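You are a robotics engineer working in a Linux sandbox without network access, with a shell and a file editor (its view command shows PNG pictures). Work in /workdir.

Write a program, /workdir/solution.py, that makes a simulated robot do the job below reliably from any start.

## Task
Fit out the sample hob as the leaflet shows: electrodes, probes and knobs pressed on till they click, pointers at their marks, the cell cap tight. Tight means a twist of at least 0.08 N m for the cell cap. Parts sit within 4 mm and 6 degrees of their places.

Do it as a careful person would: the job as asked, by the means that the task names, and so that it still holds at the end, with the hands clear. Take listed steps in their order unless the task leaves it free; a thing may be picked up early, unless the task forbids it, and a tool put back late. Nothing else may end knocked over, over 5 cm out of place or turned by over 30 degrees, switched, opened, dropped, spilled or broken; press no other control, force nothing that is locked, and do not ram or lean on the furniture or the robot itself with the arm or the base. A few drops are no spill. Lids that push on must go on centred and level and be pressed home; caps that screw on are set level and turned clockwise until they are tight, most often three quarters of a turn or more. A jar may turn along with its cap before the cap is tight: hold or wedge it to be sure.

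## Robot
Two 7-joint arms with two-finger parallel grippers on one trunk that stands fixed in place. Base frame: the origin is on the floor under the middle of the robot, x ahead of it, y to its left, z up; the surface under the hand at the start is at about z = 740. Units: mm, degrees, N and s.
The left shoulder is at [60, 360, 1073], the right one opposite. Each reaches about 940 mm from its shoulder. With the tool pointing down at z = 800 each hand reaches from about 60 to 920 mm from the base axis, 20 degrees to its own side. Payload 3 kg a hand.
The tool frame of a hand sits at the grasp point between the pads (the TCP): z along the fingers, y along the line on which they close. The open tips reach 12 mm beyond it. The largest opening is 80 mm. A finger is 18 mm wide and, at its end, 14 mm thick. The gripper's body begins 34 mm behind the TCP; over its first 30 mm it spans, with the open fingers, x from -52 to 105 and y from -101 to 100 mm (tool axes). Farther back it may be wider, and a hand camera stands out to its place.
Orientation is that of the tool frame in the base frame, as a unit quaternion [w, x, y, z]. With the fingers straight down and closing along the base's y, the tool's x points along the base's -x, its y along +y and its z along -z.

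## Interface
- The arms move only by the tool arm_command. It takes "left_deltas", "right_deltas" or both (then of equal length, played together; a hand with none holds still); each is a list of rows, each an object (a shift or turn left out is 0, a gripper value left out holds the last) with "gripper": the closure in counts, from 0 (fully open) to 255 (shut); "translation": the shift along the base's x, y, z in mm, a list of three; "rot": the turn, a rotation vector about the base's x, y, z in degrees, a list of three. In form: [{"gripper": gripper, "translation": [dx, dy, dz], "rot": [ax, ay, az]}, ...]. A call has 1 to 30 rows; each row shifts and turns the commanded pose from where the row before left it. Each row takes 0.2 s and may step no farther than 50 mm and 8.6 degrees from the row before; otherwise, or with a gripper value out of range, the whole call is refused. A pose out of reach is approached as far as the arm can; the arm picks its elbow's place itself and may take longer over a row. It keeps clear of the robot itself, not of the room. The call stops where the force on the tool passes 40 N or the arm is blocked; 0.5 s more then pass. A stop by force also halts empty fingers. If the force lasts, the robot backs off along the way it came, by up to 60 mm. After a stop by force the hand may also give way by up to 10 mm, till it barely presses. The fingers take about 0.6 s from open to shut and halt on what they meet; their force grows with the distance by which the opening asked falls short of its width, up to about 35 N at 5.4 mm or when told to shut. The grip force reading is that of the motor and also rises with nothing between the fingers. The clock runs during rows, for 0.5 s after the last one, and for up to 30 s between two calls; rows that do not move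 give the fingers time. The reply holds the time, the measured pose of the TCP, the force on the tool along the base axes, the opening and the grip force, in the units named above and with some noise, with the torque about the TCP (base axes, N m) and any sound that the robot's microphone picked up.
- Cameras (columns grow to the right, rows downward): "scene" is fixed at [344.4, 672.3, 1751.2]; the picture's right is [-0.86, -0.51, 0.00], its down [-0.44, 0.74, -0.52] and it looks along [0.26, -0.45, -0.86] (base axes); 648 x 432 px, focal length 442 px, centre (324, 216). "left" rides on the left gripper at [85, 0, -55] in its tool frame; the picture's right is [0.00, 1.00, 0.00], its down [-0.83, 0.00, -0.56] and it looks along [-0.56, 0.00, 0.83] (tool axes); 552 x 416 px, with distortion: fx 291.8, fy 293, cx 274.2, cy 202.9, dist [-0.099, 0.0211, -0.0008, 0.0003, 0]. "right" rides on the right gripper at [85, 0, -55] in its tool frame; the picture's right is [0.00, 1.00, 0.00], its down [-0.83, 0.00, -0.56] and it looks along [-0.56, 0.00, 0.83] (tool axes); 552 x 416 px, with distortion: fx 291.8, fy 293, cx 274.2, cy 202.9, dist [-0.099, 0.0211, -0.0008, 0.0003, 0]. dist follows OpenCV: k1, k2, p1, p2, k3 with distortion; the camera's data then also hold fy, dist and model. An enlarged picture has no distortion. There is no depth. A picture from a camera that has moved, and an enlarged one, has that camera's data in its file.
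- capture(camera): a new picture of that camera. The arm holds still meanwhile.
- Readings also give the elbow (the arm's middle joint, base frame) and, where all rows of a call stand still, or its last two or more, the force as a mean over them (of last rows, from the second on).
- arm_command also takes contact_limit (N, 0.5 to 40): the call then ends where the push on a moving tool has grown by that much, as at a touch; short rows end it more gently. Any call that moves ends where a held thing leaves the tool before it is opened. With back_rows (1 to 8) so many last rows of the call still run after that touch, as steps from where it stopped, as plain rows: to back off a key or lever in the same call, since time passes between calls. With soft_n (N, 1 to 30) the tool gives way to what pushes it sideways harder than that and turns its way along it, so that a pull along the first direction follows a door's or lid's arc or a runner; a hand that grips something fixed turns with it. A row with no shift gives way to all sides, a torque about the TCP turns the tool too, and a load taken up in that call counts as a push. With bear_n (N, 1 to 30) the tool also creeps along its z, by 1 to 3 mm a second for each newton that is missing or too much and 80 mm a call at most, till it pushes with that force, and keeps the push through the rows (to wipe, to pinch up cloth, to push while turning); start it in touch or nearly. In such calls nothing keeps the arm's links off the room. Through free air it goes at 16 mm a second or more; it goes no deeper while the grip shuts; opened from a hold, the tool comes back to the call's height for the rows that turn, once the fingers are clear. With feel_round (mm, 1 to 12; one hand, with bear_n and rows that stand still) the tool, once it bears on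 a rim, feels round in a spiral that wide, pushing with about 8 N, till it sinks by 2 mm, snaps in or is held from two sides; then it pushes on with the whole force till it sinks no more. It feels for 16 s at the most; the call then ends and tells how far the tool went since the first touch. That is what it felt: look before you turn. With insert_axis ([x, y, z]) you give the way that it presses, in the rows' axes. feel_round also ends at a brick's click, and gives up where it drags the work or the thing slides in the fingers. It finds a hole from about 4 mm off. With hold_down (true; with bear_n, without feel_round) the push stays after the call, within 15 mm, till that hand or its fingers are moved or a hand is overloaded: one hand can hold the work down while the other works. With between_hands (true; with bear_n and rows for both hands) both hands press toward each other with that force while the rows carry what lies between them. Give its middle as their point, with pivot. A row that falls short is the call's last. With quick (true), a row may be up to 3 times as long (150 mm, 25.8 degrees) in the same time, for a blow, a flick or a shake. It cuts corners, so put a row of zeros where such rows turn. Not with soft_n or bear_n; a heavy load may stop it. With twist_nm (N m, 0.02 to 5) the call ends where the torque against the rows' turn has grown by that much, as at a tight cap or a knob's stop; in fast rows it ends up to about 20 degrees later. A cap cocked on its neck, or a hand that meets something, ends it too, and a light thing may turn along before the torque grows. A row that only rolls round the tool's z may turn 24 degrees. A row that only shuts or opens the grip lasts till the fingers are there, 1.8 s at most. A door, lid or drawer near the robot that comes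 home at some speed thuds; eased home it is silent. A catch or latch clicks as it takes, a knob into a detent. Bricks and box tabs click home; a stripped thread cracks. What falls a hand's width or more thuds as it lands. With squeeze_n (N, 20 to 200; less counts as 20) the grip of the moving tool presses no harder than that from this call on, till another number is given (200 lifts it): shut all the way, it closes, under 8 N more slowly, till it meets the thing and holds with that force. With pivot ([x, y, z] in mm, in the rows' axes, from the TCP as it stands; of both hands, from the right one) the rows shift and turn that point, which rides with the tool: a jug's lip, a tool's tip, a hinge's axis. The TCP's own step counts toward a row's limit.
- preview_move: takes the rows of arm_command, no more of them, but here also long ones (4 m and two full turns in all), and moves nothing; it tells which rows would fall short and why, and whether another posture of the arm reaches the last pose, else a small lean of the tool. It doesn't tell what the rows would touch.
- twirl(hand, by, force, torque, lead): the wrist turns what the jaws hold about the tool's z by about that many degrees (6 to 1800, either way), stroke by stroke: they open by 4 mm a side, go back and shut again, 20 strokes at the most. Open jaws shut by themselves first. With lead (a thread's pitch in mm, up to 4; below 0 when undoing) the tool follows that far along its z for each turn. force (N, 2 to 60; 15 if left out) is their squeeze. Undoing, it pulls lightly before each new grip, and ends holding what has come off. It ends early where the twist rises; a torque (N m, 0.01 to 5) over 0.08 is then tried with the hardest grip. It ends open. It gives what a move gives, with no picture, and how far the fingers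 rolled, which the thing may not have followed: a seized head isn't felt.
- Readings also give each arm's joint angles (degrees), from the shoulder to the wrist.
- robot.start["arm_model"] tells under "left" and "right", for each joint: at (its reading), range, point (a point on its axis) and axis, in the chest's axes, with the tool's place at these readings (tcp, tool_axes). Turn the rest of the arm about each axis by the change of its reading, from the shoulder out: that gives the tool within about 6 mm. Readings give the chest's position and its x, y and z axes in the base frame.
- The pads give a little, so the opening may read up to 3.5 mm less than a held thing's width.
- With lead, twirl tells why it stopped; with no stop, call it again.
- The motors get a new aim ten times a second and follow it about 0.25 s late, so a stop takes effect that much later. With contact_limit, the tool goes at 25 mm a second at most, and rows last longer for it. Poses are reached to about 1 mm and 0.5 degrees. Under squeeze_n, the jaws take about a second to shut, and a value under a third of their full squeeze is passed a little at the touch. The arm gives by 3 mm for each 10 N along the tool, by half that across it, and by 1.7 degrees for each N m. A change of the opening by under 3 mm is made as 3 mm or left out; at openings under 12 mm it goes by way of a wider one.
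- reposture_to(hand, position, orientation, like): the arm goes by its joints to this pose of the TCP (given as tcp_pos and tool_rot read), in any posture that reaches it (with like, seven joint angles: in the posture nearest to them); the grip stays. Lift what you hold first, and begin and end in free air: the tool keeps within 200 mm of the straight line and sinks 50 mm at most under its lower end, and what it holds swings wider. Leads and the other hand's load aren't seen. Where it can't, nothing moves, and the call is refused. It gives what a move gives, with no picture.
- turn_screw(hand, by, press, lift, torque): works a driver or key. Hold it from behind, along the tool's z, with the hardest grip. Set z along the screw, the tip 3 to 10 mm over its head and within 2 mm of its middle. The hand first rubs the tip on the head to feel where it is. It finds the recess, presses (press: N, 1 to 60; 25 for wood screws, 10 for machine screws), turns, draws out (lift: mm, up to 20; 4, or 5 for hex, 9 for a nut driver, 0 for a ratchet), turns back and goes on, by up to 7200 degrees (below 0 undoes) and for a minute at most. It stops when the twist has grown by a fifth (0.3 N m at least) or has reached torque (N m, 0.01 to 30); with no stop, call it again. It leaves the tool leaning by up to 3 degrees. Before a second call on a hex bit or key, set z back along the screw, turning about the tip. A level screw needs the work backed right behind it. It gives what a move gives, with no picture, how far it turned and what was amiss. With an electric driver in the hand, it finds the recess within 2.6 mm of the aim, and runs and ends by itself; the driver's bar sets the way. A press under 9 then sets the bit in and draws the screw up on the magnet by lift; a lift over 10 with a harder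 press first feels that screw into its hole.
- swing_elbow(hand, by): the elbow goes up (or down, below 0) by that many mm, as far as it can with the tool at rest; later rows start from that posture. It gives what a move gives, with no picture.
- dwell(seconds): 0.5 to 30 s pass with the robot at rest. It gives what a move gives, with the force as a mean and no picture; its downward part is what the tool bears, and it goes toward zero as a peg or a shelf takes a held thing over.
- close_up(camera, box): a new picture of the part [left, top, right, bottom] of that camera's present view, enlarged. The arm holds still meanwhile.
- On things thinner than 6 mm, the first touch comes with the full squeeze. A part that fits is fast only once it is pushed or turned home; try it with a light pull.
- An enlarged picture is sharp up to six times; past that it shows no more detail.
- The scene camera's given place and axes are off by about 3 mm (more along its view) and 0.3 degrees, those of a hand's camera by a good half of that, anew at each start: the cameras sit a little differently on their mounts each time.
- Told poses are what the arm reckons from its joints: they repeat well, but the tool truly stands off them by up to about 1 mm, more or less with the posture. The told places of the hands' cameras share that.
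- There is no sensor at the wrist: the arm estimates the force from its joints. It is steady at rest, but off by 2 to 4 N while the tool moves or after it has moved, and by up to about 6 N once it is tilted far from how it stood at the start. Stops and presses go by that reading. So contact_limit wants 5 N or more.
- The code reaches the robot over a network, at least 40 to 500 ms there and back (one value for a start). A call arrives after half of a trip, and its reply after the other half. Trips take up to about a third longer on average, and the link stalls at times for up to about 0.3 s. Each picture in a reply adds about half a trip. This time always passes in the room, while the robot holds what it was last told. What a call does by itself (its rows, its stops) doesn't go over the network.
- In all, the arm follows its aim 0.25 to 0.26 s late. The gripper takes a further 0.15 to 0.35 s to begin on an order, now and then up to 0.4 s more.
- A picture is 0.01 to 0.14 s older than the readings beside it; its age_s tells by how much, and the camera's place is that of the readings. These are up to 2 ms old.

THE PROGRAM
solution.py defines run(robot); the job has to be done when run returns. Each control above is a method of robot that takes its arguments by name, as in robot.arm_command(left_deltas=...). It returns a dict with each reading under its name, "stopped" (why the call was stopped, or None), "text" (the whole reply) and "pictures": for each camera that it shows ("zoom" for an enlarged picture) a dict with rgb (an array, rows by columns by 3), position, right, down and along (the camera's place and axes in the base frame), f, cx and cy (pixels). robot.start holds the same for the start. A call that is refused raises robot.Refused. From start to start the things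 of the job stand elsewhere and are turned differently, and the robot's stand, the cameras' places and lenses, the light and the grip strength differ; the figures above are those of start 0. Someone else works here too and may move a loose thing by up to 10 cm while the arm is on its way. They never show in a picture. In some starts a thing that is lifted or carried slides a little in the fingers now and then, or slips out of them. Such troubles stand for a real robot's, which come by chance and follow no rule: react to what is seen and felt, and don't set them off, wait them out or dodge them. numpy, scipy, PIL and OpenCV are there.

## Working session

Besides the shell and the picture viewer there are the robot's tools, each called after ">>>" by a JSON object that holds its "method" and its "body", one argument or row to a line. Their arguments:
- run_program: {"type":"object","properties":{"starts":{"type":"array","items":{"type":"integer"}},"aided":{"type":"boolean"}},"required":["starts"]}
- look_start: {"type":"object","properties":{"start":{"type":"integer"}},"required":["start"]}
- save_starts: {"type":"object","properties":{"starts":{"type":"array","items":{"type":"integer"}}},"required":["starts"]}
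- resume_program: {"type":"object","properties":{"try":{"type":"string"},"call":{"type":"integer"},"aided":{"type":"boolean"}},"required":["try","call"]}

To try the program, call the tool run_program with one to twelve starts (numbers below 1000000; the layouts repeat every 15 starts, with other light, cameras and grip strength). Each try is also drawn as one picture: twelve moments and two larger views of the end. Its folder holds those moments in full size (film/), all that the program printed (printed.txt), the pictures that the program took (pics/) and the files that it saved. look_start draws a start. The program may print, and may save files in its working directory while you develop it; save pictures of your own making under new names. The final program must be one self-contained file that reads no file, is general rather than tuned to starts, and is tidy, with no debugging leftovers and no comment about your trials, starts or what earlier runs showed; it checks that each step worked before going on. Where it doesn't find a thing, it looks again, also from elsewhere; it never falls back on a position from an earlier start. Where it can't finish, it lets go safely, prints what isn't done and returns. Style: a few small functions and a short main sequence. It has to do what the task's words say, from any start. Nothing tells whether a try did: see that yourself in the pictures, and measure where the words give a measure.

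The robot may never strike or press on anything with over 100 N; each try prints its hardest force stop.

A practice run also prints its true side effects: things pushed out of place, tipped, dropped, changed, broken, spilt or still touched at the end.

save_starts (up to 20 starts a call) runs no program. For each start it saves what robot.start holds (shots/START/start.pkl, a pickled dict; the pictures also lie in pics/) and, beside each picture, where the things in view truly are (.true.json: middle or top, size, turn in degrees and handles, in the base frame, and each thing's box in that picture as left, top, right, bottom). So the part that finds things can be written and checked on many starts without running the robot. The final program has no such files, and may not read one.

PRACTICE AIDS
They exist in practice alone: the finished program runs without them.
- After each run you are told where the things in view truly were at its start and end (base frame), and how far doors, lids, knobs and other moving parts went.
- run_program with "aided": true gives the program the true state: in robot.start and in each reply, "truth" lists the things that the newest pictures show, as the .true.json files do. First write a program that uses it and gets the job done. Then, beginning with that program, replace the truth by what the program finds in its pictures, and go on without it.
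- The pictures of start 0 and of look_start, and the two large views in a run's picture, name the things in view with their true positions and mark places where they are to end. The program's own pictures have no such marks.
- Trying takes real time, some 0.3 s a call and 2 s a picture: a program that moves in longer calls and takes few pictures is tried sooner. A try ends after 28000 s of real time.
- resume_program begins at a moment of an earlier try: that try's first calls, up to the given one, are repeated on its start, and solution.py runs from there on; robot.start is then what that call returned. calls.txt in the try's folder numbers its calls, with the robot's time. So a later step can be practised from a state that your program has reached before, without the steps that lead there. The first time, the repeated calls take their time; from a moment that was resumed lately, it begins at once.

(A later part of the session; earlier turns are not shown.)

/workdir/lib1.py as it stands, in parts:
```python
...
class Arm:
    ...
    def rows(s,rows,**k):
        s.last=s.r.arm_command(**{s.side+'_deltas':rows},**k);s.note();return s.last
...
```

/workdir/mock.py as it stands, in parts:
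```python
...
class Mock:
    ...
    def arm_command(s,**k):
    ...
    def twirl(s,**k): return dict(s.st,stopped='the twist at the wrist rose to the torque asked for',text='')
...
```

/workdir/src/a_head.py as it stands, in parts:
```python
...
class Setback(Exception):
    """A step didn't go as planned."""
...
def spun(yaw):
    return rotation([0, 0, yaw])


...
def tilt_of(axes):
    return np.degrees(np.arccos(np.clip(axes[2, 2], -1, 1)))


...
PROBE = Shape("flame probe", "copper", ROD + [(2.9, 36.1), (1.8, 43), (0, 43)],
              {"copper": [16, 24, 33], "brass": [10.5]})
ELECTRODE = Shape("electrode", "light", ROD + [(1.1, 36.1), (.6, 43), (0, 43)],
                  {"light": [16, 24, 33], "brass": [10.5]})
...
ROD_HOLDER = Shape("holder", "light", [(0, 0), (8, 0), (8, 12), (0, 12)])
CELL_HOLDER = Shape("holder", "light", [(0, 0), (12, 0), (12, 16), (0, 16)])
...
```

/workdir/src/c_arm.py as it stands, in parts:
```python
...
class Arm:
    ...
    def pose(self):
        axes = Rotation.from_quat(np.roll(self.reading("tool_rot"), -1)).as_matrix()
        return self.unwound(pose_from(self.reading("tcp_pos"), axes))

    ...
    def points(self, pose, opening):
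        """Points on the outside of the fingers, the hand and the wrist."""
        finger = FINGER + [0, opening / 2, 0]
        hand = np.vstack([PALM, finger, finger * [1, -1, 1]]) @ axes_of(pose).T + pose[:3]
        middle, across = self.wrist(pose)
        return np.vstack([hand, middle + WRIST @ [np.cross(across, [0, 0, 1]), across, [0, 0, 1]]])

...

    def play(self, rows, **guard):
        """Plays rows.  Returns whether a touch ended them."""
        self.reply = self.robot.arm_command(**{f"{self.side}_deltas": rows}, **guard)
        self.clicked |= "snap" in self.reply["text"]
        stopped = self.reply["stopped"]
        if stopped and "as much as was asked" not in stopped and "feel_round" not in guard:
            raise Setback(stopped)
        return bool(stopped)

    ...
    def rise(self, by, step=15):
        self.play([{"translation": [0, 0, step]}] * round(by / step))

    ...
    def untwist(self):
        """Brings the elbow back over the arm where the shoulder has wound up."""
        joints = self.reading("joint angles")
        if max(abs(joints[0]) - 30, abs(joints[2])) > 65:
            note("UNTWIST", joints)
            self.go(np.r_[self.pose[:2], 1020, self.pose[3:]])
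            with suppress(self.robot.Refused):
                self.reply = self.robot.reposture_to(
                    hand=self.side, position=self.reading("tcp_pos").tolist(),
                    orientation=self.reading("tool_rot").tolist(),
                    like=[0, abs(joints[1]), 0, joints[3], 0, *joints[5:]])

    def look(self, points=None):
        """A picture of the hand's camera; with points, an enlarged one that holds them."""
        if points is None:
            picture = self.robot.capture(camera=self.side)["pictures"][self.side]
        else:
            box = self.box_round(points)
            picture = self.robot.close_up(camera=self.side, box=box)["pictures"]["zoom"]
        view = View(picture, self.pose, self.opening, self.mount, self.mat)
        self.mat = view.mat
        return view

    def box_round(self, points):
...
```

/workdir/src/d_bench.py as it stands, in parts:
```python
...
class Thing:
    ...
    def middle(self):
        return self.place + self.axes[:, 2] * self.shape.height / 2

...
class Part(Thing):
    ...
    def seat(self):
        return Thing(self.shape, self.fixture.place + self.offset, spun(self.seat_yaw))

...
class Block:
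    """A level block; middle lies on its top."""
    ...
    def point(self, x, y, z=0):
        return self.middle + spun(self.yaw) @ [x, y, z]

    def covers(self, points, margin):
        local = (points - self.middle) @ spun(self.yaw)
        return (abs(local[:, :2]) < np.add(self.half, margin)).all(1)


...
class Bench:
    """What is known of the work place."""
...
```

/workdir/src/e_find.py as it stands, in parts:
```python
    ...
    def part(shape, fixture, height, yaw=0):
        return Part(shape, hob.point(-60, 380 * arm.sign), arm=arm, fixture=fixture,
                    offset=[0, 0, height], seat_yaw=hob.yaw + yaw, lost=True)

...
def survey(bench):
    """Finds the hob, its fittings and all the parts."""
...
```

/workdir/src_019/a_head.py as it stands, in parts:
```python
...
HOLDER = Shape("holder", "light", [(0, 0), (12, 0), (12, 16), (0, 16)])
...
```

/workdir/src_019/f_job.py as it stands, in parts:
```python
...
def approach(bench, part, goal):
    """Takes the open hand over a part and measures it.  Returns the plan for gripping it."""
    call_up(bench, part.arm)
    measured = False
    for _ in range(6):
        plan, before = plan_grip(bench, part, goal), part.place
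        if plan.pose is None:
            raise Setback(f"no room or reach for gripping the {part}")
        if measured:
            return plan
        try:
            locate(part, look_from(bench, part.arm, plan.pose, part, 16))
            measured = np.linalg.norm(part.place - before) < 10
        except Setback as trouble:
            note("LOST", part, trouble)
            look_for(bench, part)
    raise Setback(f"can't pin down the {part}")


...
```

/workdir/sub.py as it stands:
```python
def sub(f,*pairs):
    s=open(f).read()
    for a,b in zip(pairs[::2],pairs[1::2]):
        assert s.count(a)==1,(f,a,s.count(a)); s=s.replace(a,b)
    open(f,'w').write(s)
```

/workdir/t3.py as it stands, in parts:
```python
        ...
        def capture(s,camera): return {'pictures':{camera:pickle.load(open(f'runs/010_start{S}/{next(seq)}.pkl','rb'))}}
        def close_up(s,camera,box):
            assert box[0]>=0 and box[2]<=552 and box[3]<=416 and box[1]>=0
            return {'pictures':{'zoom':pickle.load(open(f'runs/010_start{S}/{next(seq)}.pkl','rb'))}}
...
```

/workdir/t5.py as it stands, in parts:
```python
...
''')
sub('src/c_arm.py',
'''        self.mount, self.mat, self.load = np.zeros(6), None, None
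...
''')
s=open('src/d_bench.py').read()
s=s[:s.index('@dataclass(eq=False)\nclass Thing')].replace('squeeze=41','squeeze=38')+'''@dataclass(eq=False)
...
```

```bash
cd /workdir && cat src/e_find.py
```

```text
# ------------------------------------------------------------------ finding things

def overview(bench, arm, x, y, height=470):
    """A picture straight down on (x, y) from high above."""
    call_up(bench, arm)
    pose = camera_pose((x, y, TABLE), height, 0, 34, 180)
    pose[3] = arm.unwound(pose)[3]
    pose[3] += np.clip(arm.wrist_turn(pose), -145, 145) - arm.wrist_turn(pose)
    return look_from(bench, arm, pose)


def find_hob(view):
    """The hob, from the dark floors of its two burners."""
    turn = np.arange(0, 360, 20)
    pattern = polar(29, turn), np.vstack([polar(48, turn), polar(60, turn)])
    places = grid(np.arange(500, 1000, 4), np.arange(-350, 550, 4), [TABLE + HOB_HEIGHT + 4])
    scores = match_colour(view, "dark", pattern, places)
    first, _ = peak(scores, places, 12)
    second, score = peak(scores * (abs(np.linalg.norm(places - first, axis=1) - 244) < 15), places, 12)
    if score < .4:
        raise Setback("can't see the hob")
    yaw = wrap(bearing(first - second) + 90, 180)
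    return Block((first + second) / 2 - polar(35, yaw, 4), yaw, (125, 215))


def find_rack(view, hob):
    """The rack, a light strip on the mat."""
    places = grid(np.arange(500, 1000, 4), np.arange(-350, 550, 4), [TABLE + 4])
    places = places[~hob.covers(places, 15)]
    strip = grid([-15, 15], span(120, 20), [0])
    sides, ends = grid([-26, 26], span(120, 20), [0]), grid(span(14, 2), [-130, 130], [0])
    found = []
    for yaw in hob.yaw + span(20, 2.5):
        turned = [points @ spun(yaw).T for points in (strip, np.vstack([sides, ends]))]
        found.append((*peak(match_colour(view, "light", turned, places), places, 15), yaw))
    scores = np.array([score for _, score, _ in found])
    if scores.max() < .6:
        raise Setback("can't see the rack")
    yaw = peak(scores, np.array([[yaw] for *_, yaw in found]), 8)[0][0]
    return Block(found[scores.argmax()][0], yaw, (20, 125))


def search(bench, part, view):
    """Looks in an overview for a part that stands upright on the table."""
    shape = part.shape
    places = grid(np.arange(500, 1000, 4), np.arange(-620, 820, 4), [bench.table])
    places = places[np.linalg.norm((places - view.eye)[:, :2], axis=1) < 420]
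    places = places[~bench.hob.covers(places, .6 * shape.radius)]
    for twin in bench.parts(shape):
        places = places[np.linalg.norm(places - twin.place, axis=1) > shape.radius]
    place, score = peak(match_colour(view, shape.colour, colour_pattern(shape), places), places, 12)
    if score > (.6 if shape is SUPPORT else .77):
        part.place, part.axes, part.lost = place, spun(part.seat_yaw), False
        with suppress(Setback):
            part.axes = marked_axes(view, shape, place)


def sightings(bench, part):
    """Places where a lost part may lie: where it was, then what overviews from all round suggest."""
    shape, arm, tried = part.shape, part.arm, [part.middle]
    yield tried[0]
    nearest = np.clip(part.place[:2] - [30, 0], (600, -330), (790, 530))
    for x, y in [nearest, *product((620, 790), 100 + arm.sign * np.array([180, 420, -60]))]:
        view, found = overview(bench, arm, x, y, 380), []
        for thing in bench.things:
            if thing is not part:
                view.blot(view.clear, thing.outline(1), .3)
        tint = view.colour(list(shape.stripes)[-1])
        for corner in grid(np.arange(max(520, x - 210), x + 210, 60), np.arange(y - 270, y + 270, 60)):
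            spots = bench.floor(corner + grid(np.arange(0, 60, 3), np.arange(0, 60, 3)))
            if shape.bore > 10 or view.sample(tint, spots).any():
                found.append(best_of(match_pose([view], shape, spots, 22.5, 2), 1)[0])
        for _, *pose in best_of(found, 4):
            middle = Thing(shape, *pose).middle
            if np.linalg.norm((tried - middle)[:, :2], axis=1).min() > 10:
                tried.append(middle)
                yield middle


def examine(bench, part, middle):
    """Looks at a place from two sides, and fits the part there in whatever way it may lie."""
    shape, arm, views = part.shape, part.arm, []
    spot, reach = bench.floor(middle[None])[0], max(shape.radius, shape.height / 2) + 28
    points = spot + [0, 0, 15] + reach * np.vstack([np.eye(3)[:2], -np.eye(3)[:2]])
    for spin, tilt in ((180, 25), (90, 15)):
        heading = bearing(spot - arm.shoulder)
        pose = camera_pose(points.mean(0), 170 + reach, heading, tilt, -arm.sign * spin)
        while arm.stretch(pose) > FULL_STRETCH:
            pose = shifted(pose, polar(-10, heading))
        views.append(look_from(bench, arm, pose, points))
    spots = spot + grid(span(12.5, 2.5), span(12.5, 2.5), np.arange(0, 37, 4))
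    guesses = sorted(match_pose(views, shape, spots, 15, 1.5), key=lambda guess: tilt_of(guess[2]))
    fits = [fit_shape(views, shape, [place] * 2, axes, (3, 3, 3, 8, .01), 3)
            for _, alike in groupby(guesses, lambda guess: round(tilt_of(guess[2])))
            for _, place, axes in best_of(alike, 3)]
    return max(fits, key=lambda fit: fit.quality), views[0]


def track_down(bench, part):
    """Finds a lost part, and how it lies."""
    shape = part.shape
    alike = [other for other in bench.parts() if other is not part and abs(other.shape.radius - shape.radius) < 3]
    for middle in sightings(bench, part):
        fit, view = examine(bench, part, middle)
        note("EXAM", part, middle, fit.place, tilt_of(fit.axes), fit.quality)
        if fit.quality > .45 and all(np.linalg.norm(fit.place - other.place) > 8 for other in alike):
            break
    else:
        raise Setback(f"can't find the {part}")
    part.place, part.axes = fit.place, fit.axes
    rest = bench.floor(fit.place[None])[0]
    if part.slot is not None and np.linalg.norm(part.slot - fit.place) < 7:
        rest = part.slot
    part.lost = tilt_of(fit.axes) > 5 or rest is not part.slot and abs(rest[2] - fit.place[2]) > 3
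    if not part.lost:
        part.place, part.axes = rest, np.eye(3)
    if tilt_of(part.axes) < 55:
        part.axes = marked_axes(view, shape, part.place, part.axes)


def measure(view, shape, guess, reach):
    """Fits a shape that stands upright at the height of guess and within reach of it."""
    step = max(.6, reach / 8)
    places = guess + grid(span(reach, step), span(reach, step), [0])
    place, _ = peak(match_edges(view, shape, places, .6 * step), places, 2.5 * step)
    return fit_shape([view], shape, [place], np.eye(3), (3, 3, 0, 0, .01), 1 + step)


def calibrate(bench, arm, burner, fittings):
    """Measures the hob's height by touch, and the burner and the camera's mount from three
    sides; then the fittings in the front row."""
    hob, heading = bench.hob, bearing(burner.place - arm.shoulder)
    call_up(bench, arm)
    views = []
    for spin, tilt in ((180, 22), (90, 20), (0, 15)):
        pose = camera_pose(burner.place + [0, 0, 12], 190, heading, tilt, -arm.sign * spin)
        views.append(look_from(bench, arm, pose, burner.outline(14)))
    spot = pose_at(hob.point(-35, 122 * arm.sign, TIP), heading)
    travel(bench, arm, raised(spot, 15), opening=30)
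    if not arm.go(raised(spot, -12), step=3, contact_limit=6):
        raise Setback("didn't feel the hob's top")
    hob.middle[2] = burner.place[2] = arm.pose[2] - TIP
    guesses = [measure(view, BURNER, burner.place, 12).place for view in views]
    fit = fit_shape(views, BURNER, guesses, np.eye(3), (5, 5, 0, 0, 0, 1.5, 1.5, 2, .15, .15, .15))
    if fit.quality < .45:
        raise Setback("can't measure the burner")
    burner.place, arm.mount = fit.place, fit.mount
    middle = np.mean([fitting.place for fitting in fittings], 0)
    points = np.vstack([fitting.outline(20) for fitting in fittings])
    view = look_from(bench, arm, camera_pose(middle, 190, 0, 0, 0), points)
    for fitting in fittings:
        fit = measure(view, fitting.shape, np.r_[fitting.place[:2], hob.middle[2]], 8)
        if fit.quality < .4:
            raise Setback(f"can't measure the {fitting.shape.name}")
        fitting.place = fit.place
    return views[0]


def copper_first(view, places):
    """The indices of places, those that show the most copper first."""
    around = np.vstack([polar(4.3, np.arange(0, 360, 30), z) for z in (0, -4)])
    return np.argsort(-view.sample(view.colour("copper"), places[:, None] + around).mean(1))


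def list_burner_parts(hob, arm, burner, shaft):
    """The parts of one side that start on the table, with their seats."""
    def part(shape, fixture, height, yaw=0):
        return Part(shape, hob.point(-60, 380 * arm.sign), arm=arm, fixture=fixture,
                    offset=[0, 0, height], seat_yaw=hob.yaw + yaw, lost=True)

    pan, crown = part(PAN, burner, 0), part(CROWN, burner, 5)
    return [pan, crown, part(CENTRE_CAP, burner, 22), part(RING, crown, 19), part(SUPPORT, pan, 0, 45),
            part(SEAL, shaft, 0), part(KNOB, shaft, 7)]


def survey(bench):
    """Finds the hob, its fittings and all the parts."""
    left, right = arms = bench.arms
    x = 660 + (0, 40, -40)[bench.setbacks % 3]
    bench.hob, bench.things = None, []
    wide = {right: overview(bench, right, x, -290), left: overview(bench, left, x, 490)}
    middle = overview(bench, left, x, 100)
    hob = find_hob(middle)
    rack = find_rack(middle, hob)
    bench.hob, bench.rack = hob, rack
    neck = Thing(NECK, hob.point(-90, 0))
    cell = Part(CELL, rack.point(0, 0), arm=left, fixture=neck, offset=[0, 0, -26], slot=rack.point(0, 0))
    loose = [Part(CELL_CAP, hob.point(160, 240), arm=left, fixture=neck, offset=[0, 0, 7], lost=True)]
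    bench.things += [neck, cell, Thing(CELL_HOLDER, cell.slot)]
    bench.things += [Thing(ROD_HOLDER, rack.point(0, y)) for y in (-95, -50, 50, 95)]
    fittings = {}
    for arm in arms:
        burner = Thing(BURNER, hob.point(35, 122 * arm.sign))
        shaft = Thing(SHAFT, hob.point(-90, 75 * arm.sign))
        fittings[arm] = burner, [shaft, neck] if arm is left else [shaft]
        slots = np.array([rack.point(0, y * arm.sign, 2) for y in (50, 95)])
        slots = slots[copper_first(middle, slots + [0, 0, 34])]
        bench.things += [burner, shaft] + [Part(shape, slot, arm=arm, fixture=burner, slot=slot)
                                           for shape, slot in zip((PROBE, ELECTRODE), slots)]
        loose += list_burner_parts(hob, arm, burner, shaft)
    for part in loose:
        for view in (wide[part.arm], middle):
            if part.lost:
                search(bench, part, view)
        bench.things.append(part)
    for arm in reversed(arms):
        view = calibrate(bench, arm, *fittings[arm])
        offsets = polar(np.array([-21.5, 21.5]), hob.yaw, 2)
        offsets = offsets[copper_first(view, fittings[arm][0].place + offsets + [0, 0, 9])]
        for rod, offset in zip([rod for rod in bench.parts(PROBE, ELECTRODE) if rod.arm is arm], offsets):
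            rod.offset = offset
    for part in loose:
        if part.lost:
            track_down(bench, part)
```

```bash
cd /workdir && cat src/f_job.py src/z_dev.py; cat mock.py x_drop.py
```

```text
# ------------------------------------------------------------------ handling a part

def locate(part, view):
    """Measures a part that stands upright near its known place."""
    shape, place, part.lost = part.shape, part.place, True
    if not shape.slender:
        places = place + grid(span(20, 2), span(20, 2), [0])
        place, score = peak(match_colour(view, shape.colour, colour_pattern(shape), places), places, 10)
        if score < .5:
            raise Setback(f"the {part} isn't where it was")
    fit = measure(view, shape, place, 7)
    note("LOC", part, fit.place - part.place, fit.quality)
    if fit.quality < .35:
        raise Setback(f"can't measure the {part}")
    if part.slot is not None and np.linalg.norm(fit.place - part.slot) < 10:
        part.slot = fit.place
    part.place, part.axes, part.lost = fit.place, marked_axes(view, shape, fit.place), False


def backed_off(pose):
    return shifted(pose, -75 * axes_of(pose)[:, 2])


def approach(bench, part, goal):
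    """Takes the open hand to a part and measures it.  Returns the plan for gripping it."""
    call_up(bench, part.arm)
    if part.lost:
        track_down(bench, part)
    plan = plan_grip(bench, part, goal)
    for _ in range(3):
        if part.lost or plan.pose is None:
            break
        before = part.place
        locate(part, look_from(bench, part.arm, backed_off(plan.pose), part.outline(16)))
        plan = plan_grip(bench, part, goal)
        if np.linalg.norm(part.place - before) < 10:
            break
    return plan


def pick_up(bench, part, plan):
    arm, hold, pose = part.arm, HOLDS[part.shape], plan.pose
    if pose is None:
        raise Setback(f"no room or reach for gripping the {part}")
    note("PLAN", part, part.place, plan.cost, pose, plan.opening)
    lift = part.outline()[:, 2].max() + 8 - arm.points(pose, plan.opening)[:, 2].min()
    travel(bench, arm, raised(pose, max(0, lift)), opening=plan.opening)
    arm.lower(pose, step=10)
    upright, part.lost = tilt_of(part.axes) < 55, True
    if arm.pose[2] > pose[2] + 2.5:
        raise Setback(f"the fingers met something above the {part}")
    arm.grip(hold.squeeze)
    if not arm.holds(hold.width if upright else None):
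        raise Setback(f"the fingers didn't close on the {part}")
    arm.load, arm.clicked = Load(part, arm.pose), False
    if not hold.radius and arm.holds(hold.width):
        arm.load.square_up()
    if upright:
        measure_load(arm)
    arm.rise(20, 10)


def fetch(bench, part, goal):
    """Picks a part up for taking it to goal.  One that has fallen over is first stood up."""
    for _ in range(5):
        plan = approach(bench, part, goal)
        if plan.pose is not None or not part.shape.tall:
            return pick_up(bench, part, plan)
        pick_up(bench, part, plan_rescue(bench, part))
        stand_aside(bench, part.arm)
    raise Setback(f"can't stand the {part} up")


def measure_load(arm):
    """Measures how the part has slid and swung between the pads; slender ones go by touch."""
    pose, held = arm.pose, arm.load.at(arm.pose)
    shape, tool = held.shape, axes_of(pose)
    if shape.slender:
        return
    view, soft = arm.look(held.outline(12)), shape is SEAL
    squash = tool @ np.diag([1.018, .955, 1] if soft else [1, 1, 1]) @ tool.T
    pads, slides, guesses = pose[:3] + 8 * tool[:, 2], grid(span(8, 1), [0], span(8, 1)) @ tool.T, []
    for swing in span(24, 2 if shape.radius > 40 else 4):
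        turn = rotation(swing * tool[:, 1])
        places, axes = pads + turn @ (held.place - pads) + slides, squash @ turn @ held.axes
        scores = match_edges(view, shape, places, .7, axes)
        scores *= 1 - np.hypot(np.linalg.norm(slides, axis=1) / 50, swing / 150)
        guesses.append((scores.max(), places[scores.argmax()], axes))
    _, place, axes = best_of(guesses, 1)[0]
    fit = fit_shape([view], shape, [place], axes, (1.5, 1.5, 1.5, 2, .02 if soft else .01), 2)
    fit.axes = Rotation.from_matrix(np.linalg.solve(squash, fit.axes)).as_matrix()
    # Blur and squash make a thing look a little bigger, and so nearer, than it is.
    sight = (view.eye - fit.place) / np.linalg.norm(view.eye - fit.place)
    fit.place -= sight * np.clip((fit.place - held.place) @ sight, *((-3, 3) if soft else (0, 1)))
    note("HELD", arm.load.part, (fit.place - held.place) @ tool, Rotation.from_matrix(fit.axes @ held.axes.T).as_rotvec(True) @ tool, fit.quality, "open", arm.opening, arm.reading("gripper_force"))
    if fit.quality > .45:
        arm.load.set(fit, pose)


def lower_into(arm, pose, entry):
    """Lowers the load to pose, slowly past the mouth of its seat.  Returns whether it went in."""
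    shape, hold = arm.load.part.shape, HOLDS[arm.load.part.shape]
    arm.go(raised(pose, entry + 6), step=10)
    arm.lower(raised(pose, entry + 2), raised(pose, entry - 6), raised(pose, -min(2, hold.low - 1)),
              step=(2, 1.5, 3))
    note("DOWN", arm.load.part, arm.pose[2] - pose[2], "entry", entry, arm.pose - pose, arm.reading("wrist_force"))
    if shape.slender and arm.pose[2] > pose[2] + hold.drop:
        arm.feel_in()
        note("FELT", arm.pose - pose, arm.reading("wrist_force"), (arm.reply["stopped"] or "")[-70:-45])
    return arm.clicked or arm.pose[2] < pose[2] + hold.drop


def set_down(bench, arm, goal):
    """Lowers the part in the hand onto goal, trying around it where it doesn't go in."""
    load, relief = arm.load, bench.relief(arm.load.part)
    for offset in [np.zeros(3)] * 2 + list(polar(1.3, np.array([0, 180, 90, 270]))):
        plan = plan_release(load, goal, goal.shape.period, relief, arm.pose)
        if plan.pose is None:
            break
        entry, axes = max(10, -headroom(bench, arm, plan.pose, 1)), load.at(plan.pose).axes
        travel(bench, arm, raised(plan.pose, entry + 14), rest=2)
        measure_load(arm)
        pose = load.pose_for(goal.place + axes_of(plan.pose) @ offset * [1, 1, 0], axes)
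        if pose_cost(arm, raised(pose, 4), plan.opening, relief) < np.inf and lower_into(arm, pose, entry):
            return
    raise Setback(f"the {load.part} doesn't go in")


def press_home(arm):
    """Presses straight down on the part in the hand till it clicks."""
    part = arm.load.part
    for extra in (0, 3, 6):
        with suppress(Setback):
            arm.go(raised(arm.pose, -30), step=1, contact_limit=HOLDS[part.shape].click + extra)
        note("PRESS", arm.pose, arm.reading("wrist_force"), arm.clicked)
        if arm.clicked:
            return
        if not arm.holds():
            break
        if part.shape.slender:
            arm.feel_in()
    raise Setback(f"the {part} doesn't click")


def let_go(arm, goal):
    part, hold = arm.load.part, HOLDS[goal.shape]
    opening = max(arm.opening, hold.width) + hold.release
    arm.load, part.place, part.axes, part.lost = None, goal.place, goal.axes, tilt_of(goal.axes) > 12
    with suppress(Setback):
        arm.grip(opening)
    if arm.opening < opening - 2:
        arm.rise(1, 1)
        arm.grip(opening)
    arm.rise(30)


def check_seat(bench, part):
    """Looks whether a part sits in its seat; where that is in doubt, from two more sides."""
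    shape, seat, arm = part.shape, part.seat, part.arm
    view = look_from(bench, arm, backed_off(raised(arm.pose, -30)), seat.outline(10))
    level = measure(view, shape, seat.place, 3)
    fit = fit_shape([view], shape, [level.place], np.eye(3), (2, 2, 2, 2, .01))
    note("SEAT", part, level.place - seat.place, level.quality, fit.place - seat.place, tilt_of(fit.axes), fit.quality, 0)
    with suppress(Setback):
        part.place, part.axes = fit.place, marked_axes(view, shape, fit.place, fit.axes)
        if fit.quality > .48 and part.sits():
            part.place, part.axes = level.place, seat.axes
            return
    part.place, part.axes, part.lost = seat.place, seat.axes, True
    track_down(bench, part)
    if not part.sits():
        raise Setback(f"the {part} doesn't sit right")


def stand_aside(bench, arm):
    """Puts the part in the hand back in its slot, or on a free patch: a slender one as flat
    as the hand can lay it, another as upright."""
    load, part = arm.load, arm.load.part
    if part.slot is not None:
        with suppress(Setback):
            set_down(bench, arm, Thing(part.shape, part.slot))
            return let_go(arm, Thing(part.shape, part.slot))
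    place, relief, axes = bench.spare_place(part), bench.relief(part), load.at(arm.pose).axes
    for tilt in range(90, -1, -5) if part.shape.slender else range(0, 181, 5):
        goal = Thing(part.shape, place, leaning(tilt - tilt_of(axes), bearing(axes[:, 2])) @ axes)
        goal.place = 2 * place - [*goal.middle[:2], goal.outline()[:, 2].min()]
        plan = plan_release(load, goal, 0, relief, arm.pose)
        if plan.cost < 70:
            note("ASIDE", part, place, tilt_of(axes), "->", tilt, plan.cost, plan.pose)
            goal = load.at(plan.pose)
            travel(bench, arm, raised(plan.pose, 20))
            arm.lower(raised(plan.pose, -2), step=3)
            return let_go(arm, goal)
    raise Setback(f"no room for standing the {part} aside")


def free_hand(bench, arm):
    """After a setback, stands the part in the hand aside, or notes where it fell, and lifts the hand."""
    with suppress(Setback):
        arm.play([{}] * 3)
    with suppress(Setback):
        if arm.load and arm.holds():
            arm.rise(15)
            return stand_aside(bench, arm)
    with suppress(Setback):
        if arm.load and arm.holds():
            arm.lower(raised(arm.pose, bench.table - arm.load.at(arm.pose).place[2]), step=5)
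    if arm.load:
        part, held, arm.load = arm.load.part, arm.load.at(arm.pose), None
        part.place, part.axes, part.lost = bench.floor(held.place[None])[0], np.eye(3), True
        note("FELL", part, held.place)
    with suppress(Setback):
        arm.grip(min(80, arm.opening + 12))
    with suppress(Setback):
        arm.rise(45 * (arm.pose[2] < 950))


# ------------------------------------------------------------------ the job

def make_room(bench, part):
    """Where a part is hemmed in, stands the neighbour aside that is most in the way."""
    cost = 0 if part.lost else plan_grip(bench, part, part.seat).cost
    near = [other for other in bench.parts() if other is not part and other.slot is None and
            not other.seated and np.linalg.norm(other.place - part.place) < 70 + other.shape.radius]
    if cost > 40 and near:
        costs = [plan_grip(bench, part, part.seat, [other]).cost for other in near]
        note("ROOM", part, cost, [str(other) for other in near], costs)
        if min(costs) < cost - 20:
            other = near[np.argmin(costs)]
            fetch(bench, other, other)
            stand_aside(bench, other.arm)


def fit_part(bench, part):
    make_room(bench, part)
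    fetch(bench, part, part.seat)
    set_down(bench, part.arm, part.seat)
    if HOLDS[part.shape].click:
        press_home(part.arm)
    let_go(part.arm, part.seat)
    if part.shape not in (PROBE, ELECTRODE):
        check_seat(bench, part)
    part.seated = part.shape is not CELL_CAP


def push_strokes(bench, cap, cell, way, length):
    """The two ends of the handiest stroke in which the foot of the held cell pushes the cap."""
    arm, relief = cell.arm, bench.relief(cap, cell)
    strokes = [[pose_at(cap.place + way * along + [2, 0, z], heading, tilt, 180, arm.load.place)
                for along in (-28, length - 23)]
               for z, heading, tilt in product((8, 11), (10, 0, -10), range(12, 40, 2))]
    costs = [sum(pose_cost(arm, pose, 14, relief) for pose in stroke) for stroke in strokes]
    note("PUSH", cap.place, min(costs), strokes[np.argmin(costs)][0])
    if np.isinf(min(costs)):
        raise Setback("can't get behind the cell cap")
    return strokes[np.argmin(costs)]


def push_into_reach(bench, cap, cell):
    """Where the hand can't get at the cap behind the hob, pushes it out along the hob's
    back with the foot of the cell, and stands the cell back in the rack."""
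    arm, goal = cell.arm, bench.hob.point(163, 360, -HOB_HEIGHT)

    def awkward():
        x, y, _ = (cap.place - goal) @ spun(bench.hob.yaw)
        return x > -50 and y < -12

    if cap.lost:
        track_down(bench, cap)
    if not awkward():
        return
    fetch(bench, cell, Thing(CELL, cell.slot))
    travel(bench, arm, pose_at(cap.place + [0, -20, 75], 0, 28, 180, arm.load.place), rest=2)
    for _ in range(12):
        locate(cap, arm.look(cap.outline(20)))
        if not awkward():
            break
        way = (goal - cap.place) * [1, 1, 0]
        way, length = way / np.linalg.norm(way), min(32, np.linalg.norm(way))
        start, end = push_strokes(bench, cap, cell, way, length)
        if arm.pose[2] > start[2] + 20:
            travel(bench, arm, raised(start, 35))
            arm.go(start, step=10, contact_limit=10)
        else:
            arm.go(start, step=10, rest=1)
        arm.go(end, shifted(end, -6 * way), step=6, rest=2)
        cap.place = cap.place + way * length
    arm.rise(60)
    stand_aside(bench, arm)


def screw_on(bench, cap):
    """Turns the cap, which sits on its neck, till it is tight and has sunk by its thread."""
    arm, pose = cap.arm, pose_at(cap.place + [0, 0, 14 + TIP])
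    travel(bench, arm, raised(pose, 25), opening=48)
    arm.lower(pose, step=10)
    arm.grip(0)
    arm.reply = arm.robot.twirl(hand=arm.side, by=1440, force=20, torque=.15, lead=2)
    note("TWIRL", arm.pose, arm.reply["stopped"])
    if "torque asked" not in (arm.reply["stopped"] or ""):
        raise Setback("the cell cap isn't tight yet")
    arm.rise(30)
    cap.offset = [0, 0, 2.5]
    check_seat(bench, cap)
    cap.seated = True


def persist(bench, job, *parts):
    """Does a job, starting over after each setback."""
    for tries_left in reversed(range(5)):
        try:
            return job(bench, *parts)
        except (Setback, bench.arms[0].robot.Refused) as trouble:
            print(f"Setback: {trouble}.")
            note("SETBACK", *parts, trouble)
            bench.setbacks += 1
            for arm in bench.arms:
                free_hand(bench, arm)
            if not tries_left:
                raise Setback(trouble) from None


def run(robot):
    bench = Bench([Arm(robot, "left"), Arm(robot, "right")])
    with suppress(Setback):
        persist(bench, survey)
        persist(bench, push_into_reach, *bench.parts(CELL_CAP), *bench.parts(CELL))
        for shapes in LEAFLET:
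            for part in sorted(bench.parts(*shapes), key=lambda part: (part.arm.pose[2] > 970, part.arm.side)):
                persist(bench, fit_part, part)
                if part.shape is CELL_CAP:
                    persist(bench, screw_on, part)
    for arm in bench.arms:
        with suppress(Setback):
            park(bench, arm)
    undone = [str(part) for part in bench.parts() if not part.seated] if bench.hob else ["everything"]
    print("Not done: " + ", ".join(undone) + "." if undone else "The hob is fitted out.")


import pickle, re, traceback
np.set_printoptions(precision=1, suppress=True, linewidth=200)
LOG = open("log.txt", "w"); CALLS = open("moves.txt", "w"); STATE = {"n": 0, "reply": None}
def note(*a):
    t = STATE.get("t", 0)
    print(f"{t:.0f}s c{STATE.get('c',0)} p{STATE['n']}", *[round(float(x), 2) if isinstance(x, (float, np.floating)) else x for x in a], file=LOG, flush=True)
class Spy:
    def __init__(s, robot): s.r = robot; s.start = robot.start; s.Refused = robot.Refused
    def __getattr__(s, name):
        def call(**k):
            r = getattr(s.r, name)(**k); STATE["reply"] = r; STATE["t"] = r.get("time_s", STATE.get("t", 0)); STATE["c"] = STATE.get("c", 0) + 1
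            side = k.get("hand") or ("left" if "left_deltas" in k else "right")
            if "time_s" in r and name not in ("capture", "close_up"): print(STATE["c"], round(r["time_s"]), name[:7], side, len(k.get(side + "_deltas", [])), k.get("contact_limit", ""), *[np.array(r[f"{side}_{x}"]) for x in ("tcp_pos", "wrist_force", "opening", "gripper_force")], np.round(r[side + "_joint angles"]).astype(int), "STOP" if r["stopped"] else "", file=CALLS, flush=True)
            for l in r["text"].split("\n") if "time_s" in r else ():
                if l.strip() and not re.match(r"(time_s|left_|right_|chest|left joints|right joints)", l) and "as much as was asked" not in l and "stops so far" not in l and "it sank and bears" not in l and "since the first touch" not in l: note("  !", l[:200])
            return r
        return call
_init = View.__init__
def _view(s, picture, pose, opening, mount, mat=None):
    _init(s, picture, pose, opening, mount, mat); STATE["n"] += 1; s.n = STATE["n"]
    pickle.dump(dict(picture, pose=pose, opening=opening, mount=mount, mat=s.mat, truth=STATE["reply"].get("truth")), open(f"v{s.n}.pkl", "wb"))
View.__init__ = _view
_fit = fit_shape
FITS = []
def fit_shape(views, shape, place, axes, freedom, *a, **k):
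    f = _fit(views, shape, place, axes, freedom, *a, **k)
    FITS.append(dict(views=[v.n for v in views], shape=shape.name, guess=np.mean(place,0), freedom=freedom, place=f.place, axes=f.axes, mount=f.mount, q=f.quality))
    pickle.dump(FITS, open("fits.pkl", "wb"))
    if shape.name in ("burner", "neck", "shaft") and freedom[2] == 0: note("FIT", shape.name, f.place, f.mount.round(2).tolist(), f.quality)
    return f
_print = print
def print(*a, **k):
    if k.get("file") or a[0] == "CRASH" or not str(a[0]).startswith("Starting"): _print(*a, **k)
#EXP
_run = run
def run(robot):
    spy = Spy(robot)
    if "truth" in robot.start: spy.close_up(camera="scene", box=[0, 0, 30, 20])
    try: _run(spy)
    except Exception: note(traceback.format_exc()); print("CRASH")
    finally:
        if "truth" in robot.start:
            for box in ([0, 0, 648, 432],):
                note("END", [(t["name"], t["centre"], t["yaw"], t["tilt"]) for t in STATE["reply"].get("truth", [])])
import pickle,json,sys,time,glob
src=''.join(open(f).read() for f in sorted(glob.glob('src/[a-f]_*.py')))
exec(src)
np.set_printoptions(precision=0,suppress=True,linewidth=200)
VERB=len(sys.argv)>1
def note(*a):
    if a[0] in('PLAN',): OUT.append(f"{a[1].shape.name.split()[-1]}{a[1].arm.side[0]} c{a[3]:.0f} t{np.hypot(*a[4][4:]):.0f} y{wrap(a[4][3]):.0f}")
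    elif a[0] in ('SETBACK','CAP','ROOM','AWKWARD'): OUT.append(' '.join(str(round(x) if isinstance(x,float) and np.isfinite(x) else x) for x in a))
class Mock:
    def __init__(s,start):
        s.Refused=KeyError;s.start=start;s.st={k:v for k,v in start.items() if k!='pictures'};s.t=0;s.calls=0;s.width=0
        s.st['left_gripper_force']=s.st['right_gripper_force']=30
    def arm_command(s,**k):
        side='left' if 'left_deltas' in k else 'right';s.calls+=1;s.t+=.7
        for r in k[side+'_deltas']:
            t=np.array(r.get('translation',[0,0,0]));w=np.array(r.get('rot',[0,0,0]))
            assert np.linalg.norm(t)<=50 and np.linalg.norm(w)<=8.6,(t,w)
            s.t+=max(.2,np.linalg.norm(t)/25 if 'contact_limit' in k else 0)+(1 if len(r)==1 else 0)
            s.st[side+'_tcp_pos']=np.array(s.st[side+'_tcp_pos'])+t
            R=Rotation.from_rotvec(w,degrees=True)*Rotation.from_quat(np.roll(s.st[side+'_tool_rot'],-1));s.st[side+'_tool_rot']=np.roll(R.as_quat(),1)
            if 'gripper' in r: s.st[side+'_opening']=max(s.width,80*(1-r['gripper']/255))
        return dict(s.st,stopped=None,text='snap')
    def twirl(s,**k): return dict(s.st,stopped='the twist at the wrist rose to the torque asked for',text='')
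CAPS=[(944,345),(937,292),(950,295),(939,315),(939,380),(934,404),(940,393),(933,398),(944,413),(948,301),(937,300),(941,396),(938,284),(946,403),(955,429)]
NAMES={'centre cap':CENTRE_CAP,'drip pan':PAN,'burner crown':CROWN,'flame ring':RING,'pan support':SUPPORT,'knob seal':SEAL,'pointer knob':KNOB}
def survey(robot):
    left,right=arms=[Arm(robot,s) for s in('left','right')]
    b=Bench(arms,Block(np.array([775,100,798.]),0,(125,215)),Block(np.array([588,100,744.]),0,(20,125)))
    hob=b.hob;neck=Thing(NECK,hob.point(-90,0));c=np.array([588,100,744.])
    b.things+=[neck,Part(CELL,c,arm=left,fixture=neck,offset=[0,0,-26],slot=c),Part(CELL_CAP,np.r_[CAPS[S],740.],arm=left,fixture=neck,offset=[0,0,7])]
    b.things+=[Thing(HOLDER,b.rack.point(0,y)) for y in (-95,-50,0,50,95)]
    T=json.load(open(f'shots/{S}/pics/000_scene.true.json'))['things']+[dict(name='pointer knob',centre=[600,-135,0],yaw=-80)]
    for arm in arms:
        burner=Thing(BURNER,hob.point(35,122*arm.sign));shaft=Thing(SHAFT,hob.point(-90,75*arm.sign));b.things+=[burner,shaft]
        for sh,y,x in ((PROBE,50,-21.5),(ELECTRODE,95,21.5)):
            p=np.array([588,100+y*arm.sign,746.]);b.things.append(Part(sh,p,arm=arm,fixture=burner,offset=[x,0,2],slot=p))
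        for part in list_burner_parts(hob,arm,burner,shaft):
            t=[t for t in T if NAMES.get(t['name']) is part.shape and (t['centre'][1]-100)*arm.sign>0][0]
            part.place=np.r_[t['centre'][:2],740.];part.axes=spun(t['yaw']+90+part.seat_yaw);b.things.append(part)
        park(b,arm)
    return b
Arm.look=lambda s,p=None:None
def locate(*a): pass
def measure_load(*a): return 1
def check_seat(*a): pass
_pu=pick_up
def pick_up(bench,part,plan):
    R.width=HOLDS[part.shape].width;_pu(bench,part,plan);R.width=0
def one(s):
    global S,OUT,R
    S=s;OUT=[];R=Mock(pickle.load(open(f'shots/{S}/start.pkl','rb')));t=time.time()
    run(R)
    print(S,f'robot {R.t:.0f}s calls {R.calls} cpu {time.time()-t:.0f}s',' | '.join(o for o in OUT if VERB or o.startswith(('SET','ROOM','AWK')) or o[0].islower() and int(o.split()[1][1:])>22),flush=True)
from multiprocessing import Pool
with Pool(4) as p: p.map(one,list(map(int,sys.argv[1:])) if VERB else range(15),1)
def run(robot):
    bench = survey(robot)
    rng = np.random.default_rng(int(abs(bench.arms[1].reading("tcp_pos")[1]) * 10 + bench.parts(KNOB)[0].place[0] * 10))
    names = {'flame probe':'flame probe','electrode':'burner electrode','centre cap':'centre cap','drip pan':'drip pan','crown':'burner crown','flame ring':'flame ring','pan support':'pan support','cell':'igniter cell','cell cap':'cell cap','knob seal':'knob seal','knob':'pointer knob'}
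    order = [p for s in (KNOB, CENTRE_CAP, PROBE, ELECTRODE, CELL, SEAL, RING) for p in bench.parts(s)]
    for part in sorted(order, key=lambda p: p.arm.side):
        arm = part.arm
        try:
            pick_up(bench, part, approach(bench, part, part.seat))
            plan = plan_release(arm.load, part.seat, part.shape.period, bench.relief(part), arm.pose)
            play, k = arm.play, int(rng.integers(0, 5))
            def cut(rows, **g):
                rows = rows[:k + 3]; rows[k]["gripper"] = round(255 * (1 - (arm.opening + 14) / 80)); return play(rows, **g)
            arm.play = cut
            try: travel(bench, arm, raised(plan.pose, 55))
            except Setback as e: note("cut", e)
            arm.play = play
            place = arm.load.at(arm.pose).place; arm.load = None
            arm.rise(45)
            spot = np.r_[(place[:2] + part.place[:2]) / 2, 750]
            travel(bench, arm, camera_pose(spot, 330, bearing(spot - arm.shoulder), 30, 180), rest=2, opening=80)
            arm.look()
            T = [t for t in STATE["reply"]["truth"] if t["name"] == names[part.shape.name]]
            t = min(T, key=lambda t: np.linalg.norm(t["centre"] - spot)) if T else None
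            note("DROP", part, k, part.place, place, t and (t["centre"], t["tilt"]))
            if t and t["centre"][2] > 700:
                c = np.array(t["centre"]); part.place = c - [0, 0, part.shape.height / 2]
                for spin, tilt in ((180, 25), (90, 15)):
                    travel(bench, arm, camera_pose(c, 200, bearing(c - arm.shoulder), tilt, -arm.sign * spin), rest=2)
                    arm.look(c + 50 * np.vstack([np.eye(3), -np.eye(3)]))
        except Setback as e:
            note("SETBACK", part, e); arm.load = None; arm.grip(60); arm.rise(45)
```

```bash
cd /workdir && cat sub.py && python - <<'E'
from sub import sub
sub('src/d_bench.py','''        local = (points - self.middle) @ spun(self.yaw)
        return (abs(local[:, :2]) < np.add(self.half, margin)).all(1)''','''        local = (points[:, :2] - self.middle[:2]) @ spun(self.yaw)[:2, :2]
        return (abs(local) < np.add(self.half, margin)).all(1)''')
sub('src/c_arm.py','''    def play(self, rows, **guard):
        """Plays rows.  Returns whether a touch ended them."""
        self.reply = self.robot.arm_command(**{f"{self.side}_deltas": rows}, **guard)
''','''    def ask(self, control, **arguments):
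        try:
            return getattr(self.robot, control)(**arguments)
        except self.robot.Refused as refusal:
            raise Setback(f"{control} was refused: {refusal}") from None

    def play(self, rows, **guard):
        """Plays rows.  Returns whether a touch ended them."""
        self.reply = self.ask("arm_command", **{f"{self.side}_deltas": rows}, **guard)
''','''            with suppress(self.robot.Refused):
                self.reply = self.robot.reposture_to(
                    hand=self.side, position''','''            with suppress(Setback):
                self.reply = self.ask(
                    "reposture_to", hand=self.side, position''',
'self.robot.capture(camera=self.side)','self.ask("capture", camera=self.side)',
'''            box = self.box_round(points)
            picture = self.robot.close_up(camera=self.side, box=box)["pictures"]["zoom"]''',
'''            picture = self.ask("close_up", camera=self.side, box=self.box_round(points))["pictures"]["zoom"]''')
sub('src/f_job.py','arm.robot.twirl(hand=arm.side,','arm.ask("twirl", hand=arm.side,',
'except (Setback, bench.arms[0].robot.Refused) as trouble','except Setback as trouble',
'''    with suppress(Setback):
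        arm.rise(45 * (arm.pose[2] < 950))
''','''    with suppress(Setback):
        arm.rise(45 if arm.pose[2] < 950 else 15)
''','    if part.shape not in (PROBE, ELECTRODE):\n','    if not part.shape.slender:\n')
sub('src/e_find.py','''    part.lost = tilt_of(fit.axes) > 5 or rest is not part.slot and abs(rest[2] - fit.place[2]) > 3
    if not part.lost:
        part.place, part.axes = rest, np.eye(3)
''','''    rests = rest is part.slot or abs(rest[2] - fit.place[2]) < 3
    if rests and tilt_of(fit.axes) < 5 and np.linalg.norm(fit.place - part.seat.place) > 8:
        part.place, part.axes, part.lost = rest, np.eye(3), False
''')
E
grep -n "SLENDER\|CLICKING\|mark_angle\|look_for\|[^_]HOLDER\|\.fallen\|chain" src/*.py
python - <<'E'
import re
s=open('/workdir/mock.py').read()
s=s.replace('''def survey(robot):
    left,right=arms=[Arm(robot,s) for s in('left','right')]
    b=Bench(arms,Block(np.array([775,100,798.]),0,(125,215)),Block(np.array([588,100,744.]),0,(20,125)))''','''def survey(b):
    left,right=arms=b.arms
    b.hob,b.rack=Block(np.array([775,100,798.]),0,(125,215)),Block(np.array([588,100,744.]),0,(20,125))''')
s=s.replace("Thing(HOLDER,b.rack.point(0,y)) for y in (-95,-50,0,50,95)","Thing(ROD_HOLDER if y else CELL_HOLDER,b.rack.point(0,y)) for y in (-95,-50,0,50,95)")
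s=s.replace("part.axes=spun(t['yaw']+90+part.seat_yaw);","part.axes=spun(t['yaw']+90+part.seat_yaw);part.lost=False;")
s=s.replace("Pool(4)","Pool(2)")
open('/workdir/mock.py','w').write(s)
E
sed -i 's/startswith("Starting")/startswith("Setback")/' src/z_dev.py
./build.sh && time python mock.py 2>&1 | tail -40
```

```text
def sub(f,*pairs):
    s=open(f).read()
    for a,b in zip(pairs[::2],pairs[1::2]):
        assert s.count(a)==1,(f,a,s.count(a)); s=s.replace(a,b)
    open(f,'w').write(s)
1461 solution.py
The hob is fitted out.
0 robot 605s calls 242 cpu 11s ringr c24 t0 y-177 | capl c36 t45 y-180
The hob is fitted out.
1 robot 608s calls 244 cpu 12s ringr c24 t0 y174 | capl c35 t45 y-180
The hob is fitted out.
2 robot 611s calls 244 cpu 10s ringr c24 t0 y178 | capl c36 t45 y180
The hob is fitted out.
3 robot 611s calls 244 cpu 12s capl c26 t20 y-40 | crownl c28 t45 y-165 | ringr c24 t0 y176 | capl c36 t45 y-180
The hob is fitted out.
4 robot 601s calls 240 cpu 12s ringr c24 t0 y176 | capl c36 t45 y-180
The hob is fitted out.
5 robot 595s calls 238 cpu 11s ringr c39 t0 y160 | capl c36 t45 y-180
The hob is fitted out.
6 robot 598s calls 239 cpu 10s ringr c27 t0 y178 | capl c36 t45 y-180
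The hob is fitted out.
7 robot 599s calls 239 cpu 11s ringr c27 t0 y166 | capl c36 t45 y-180
The hob is fitted out.
8 robot 595s calls 238 cpu 12s ringr c24 t0 y177 | capl c36 t45 y-180
The hob is fitted out.
9 robot 607s calls 244 cpu 12s ringr c24 t0 y176 | capl c36 t45 y-180
The hob is fitted out.
10 robot 610s calls 244 cpu 12s ringr c27 t0 y158 | capl c36 t45 y-180
The hob is fitted out.
11 robot 596s calls 238 cpu 11s ringr c24 t0 y177 | capl c36 t45 y-180
The hob is fitted out.
12 robot 616s calls 246 cpu 12s ringr c24 t0 y-177 | capl c36 t45 y-180
The hob is fitted out.
13 robot 618s calls 247 cpu 15s ROOM left hand's centre cap 45 ["left hand's knob"] [np.float64(18.116666666666667)] | knobl c40 t0 y-45 | ringr c24 t0 y-174 | capl c36 t45 y-180
The hob is fitted out.
14 robot 591s calls 236 cpu 10s ringr c24 t0 y170 | capl c38 t45 y-180
real	1m30.519s
user	2m46.368s
sys	0m6.451s
```

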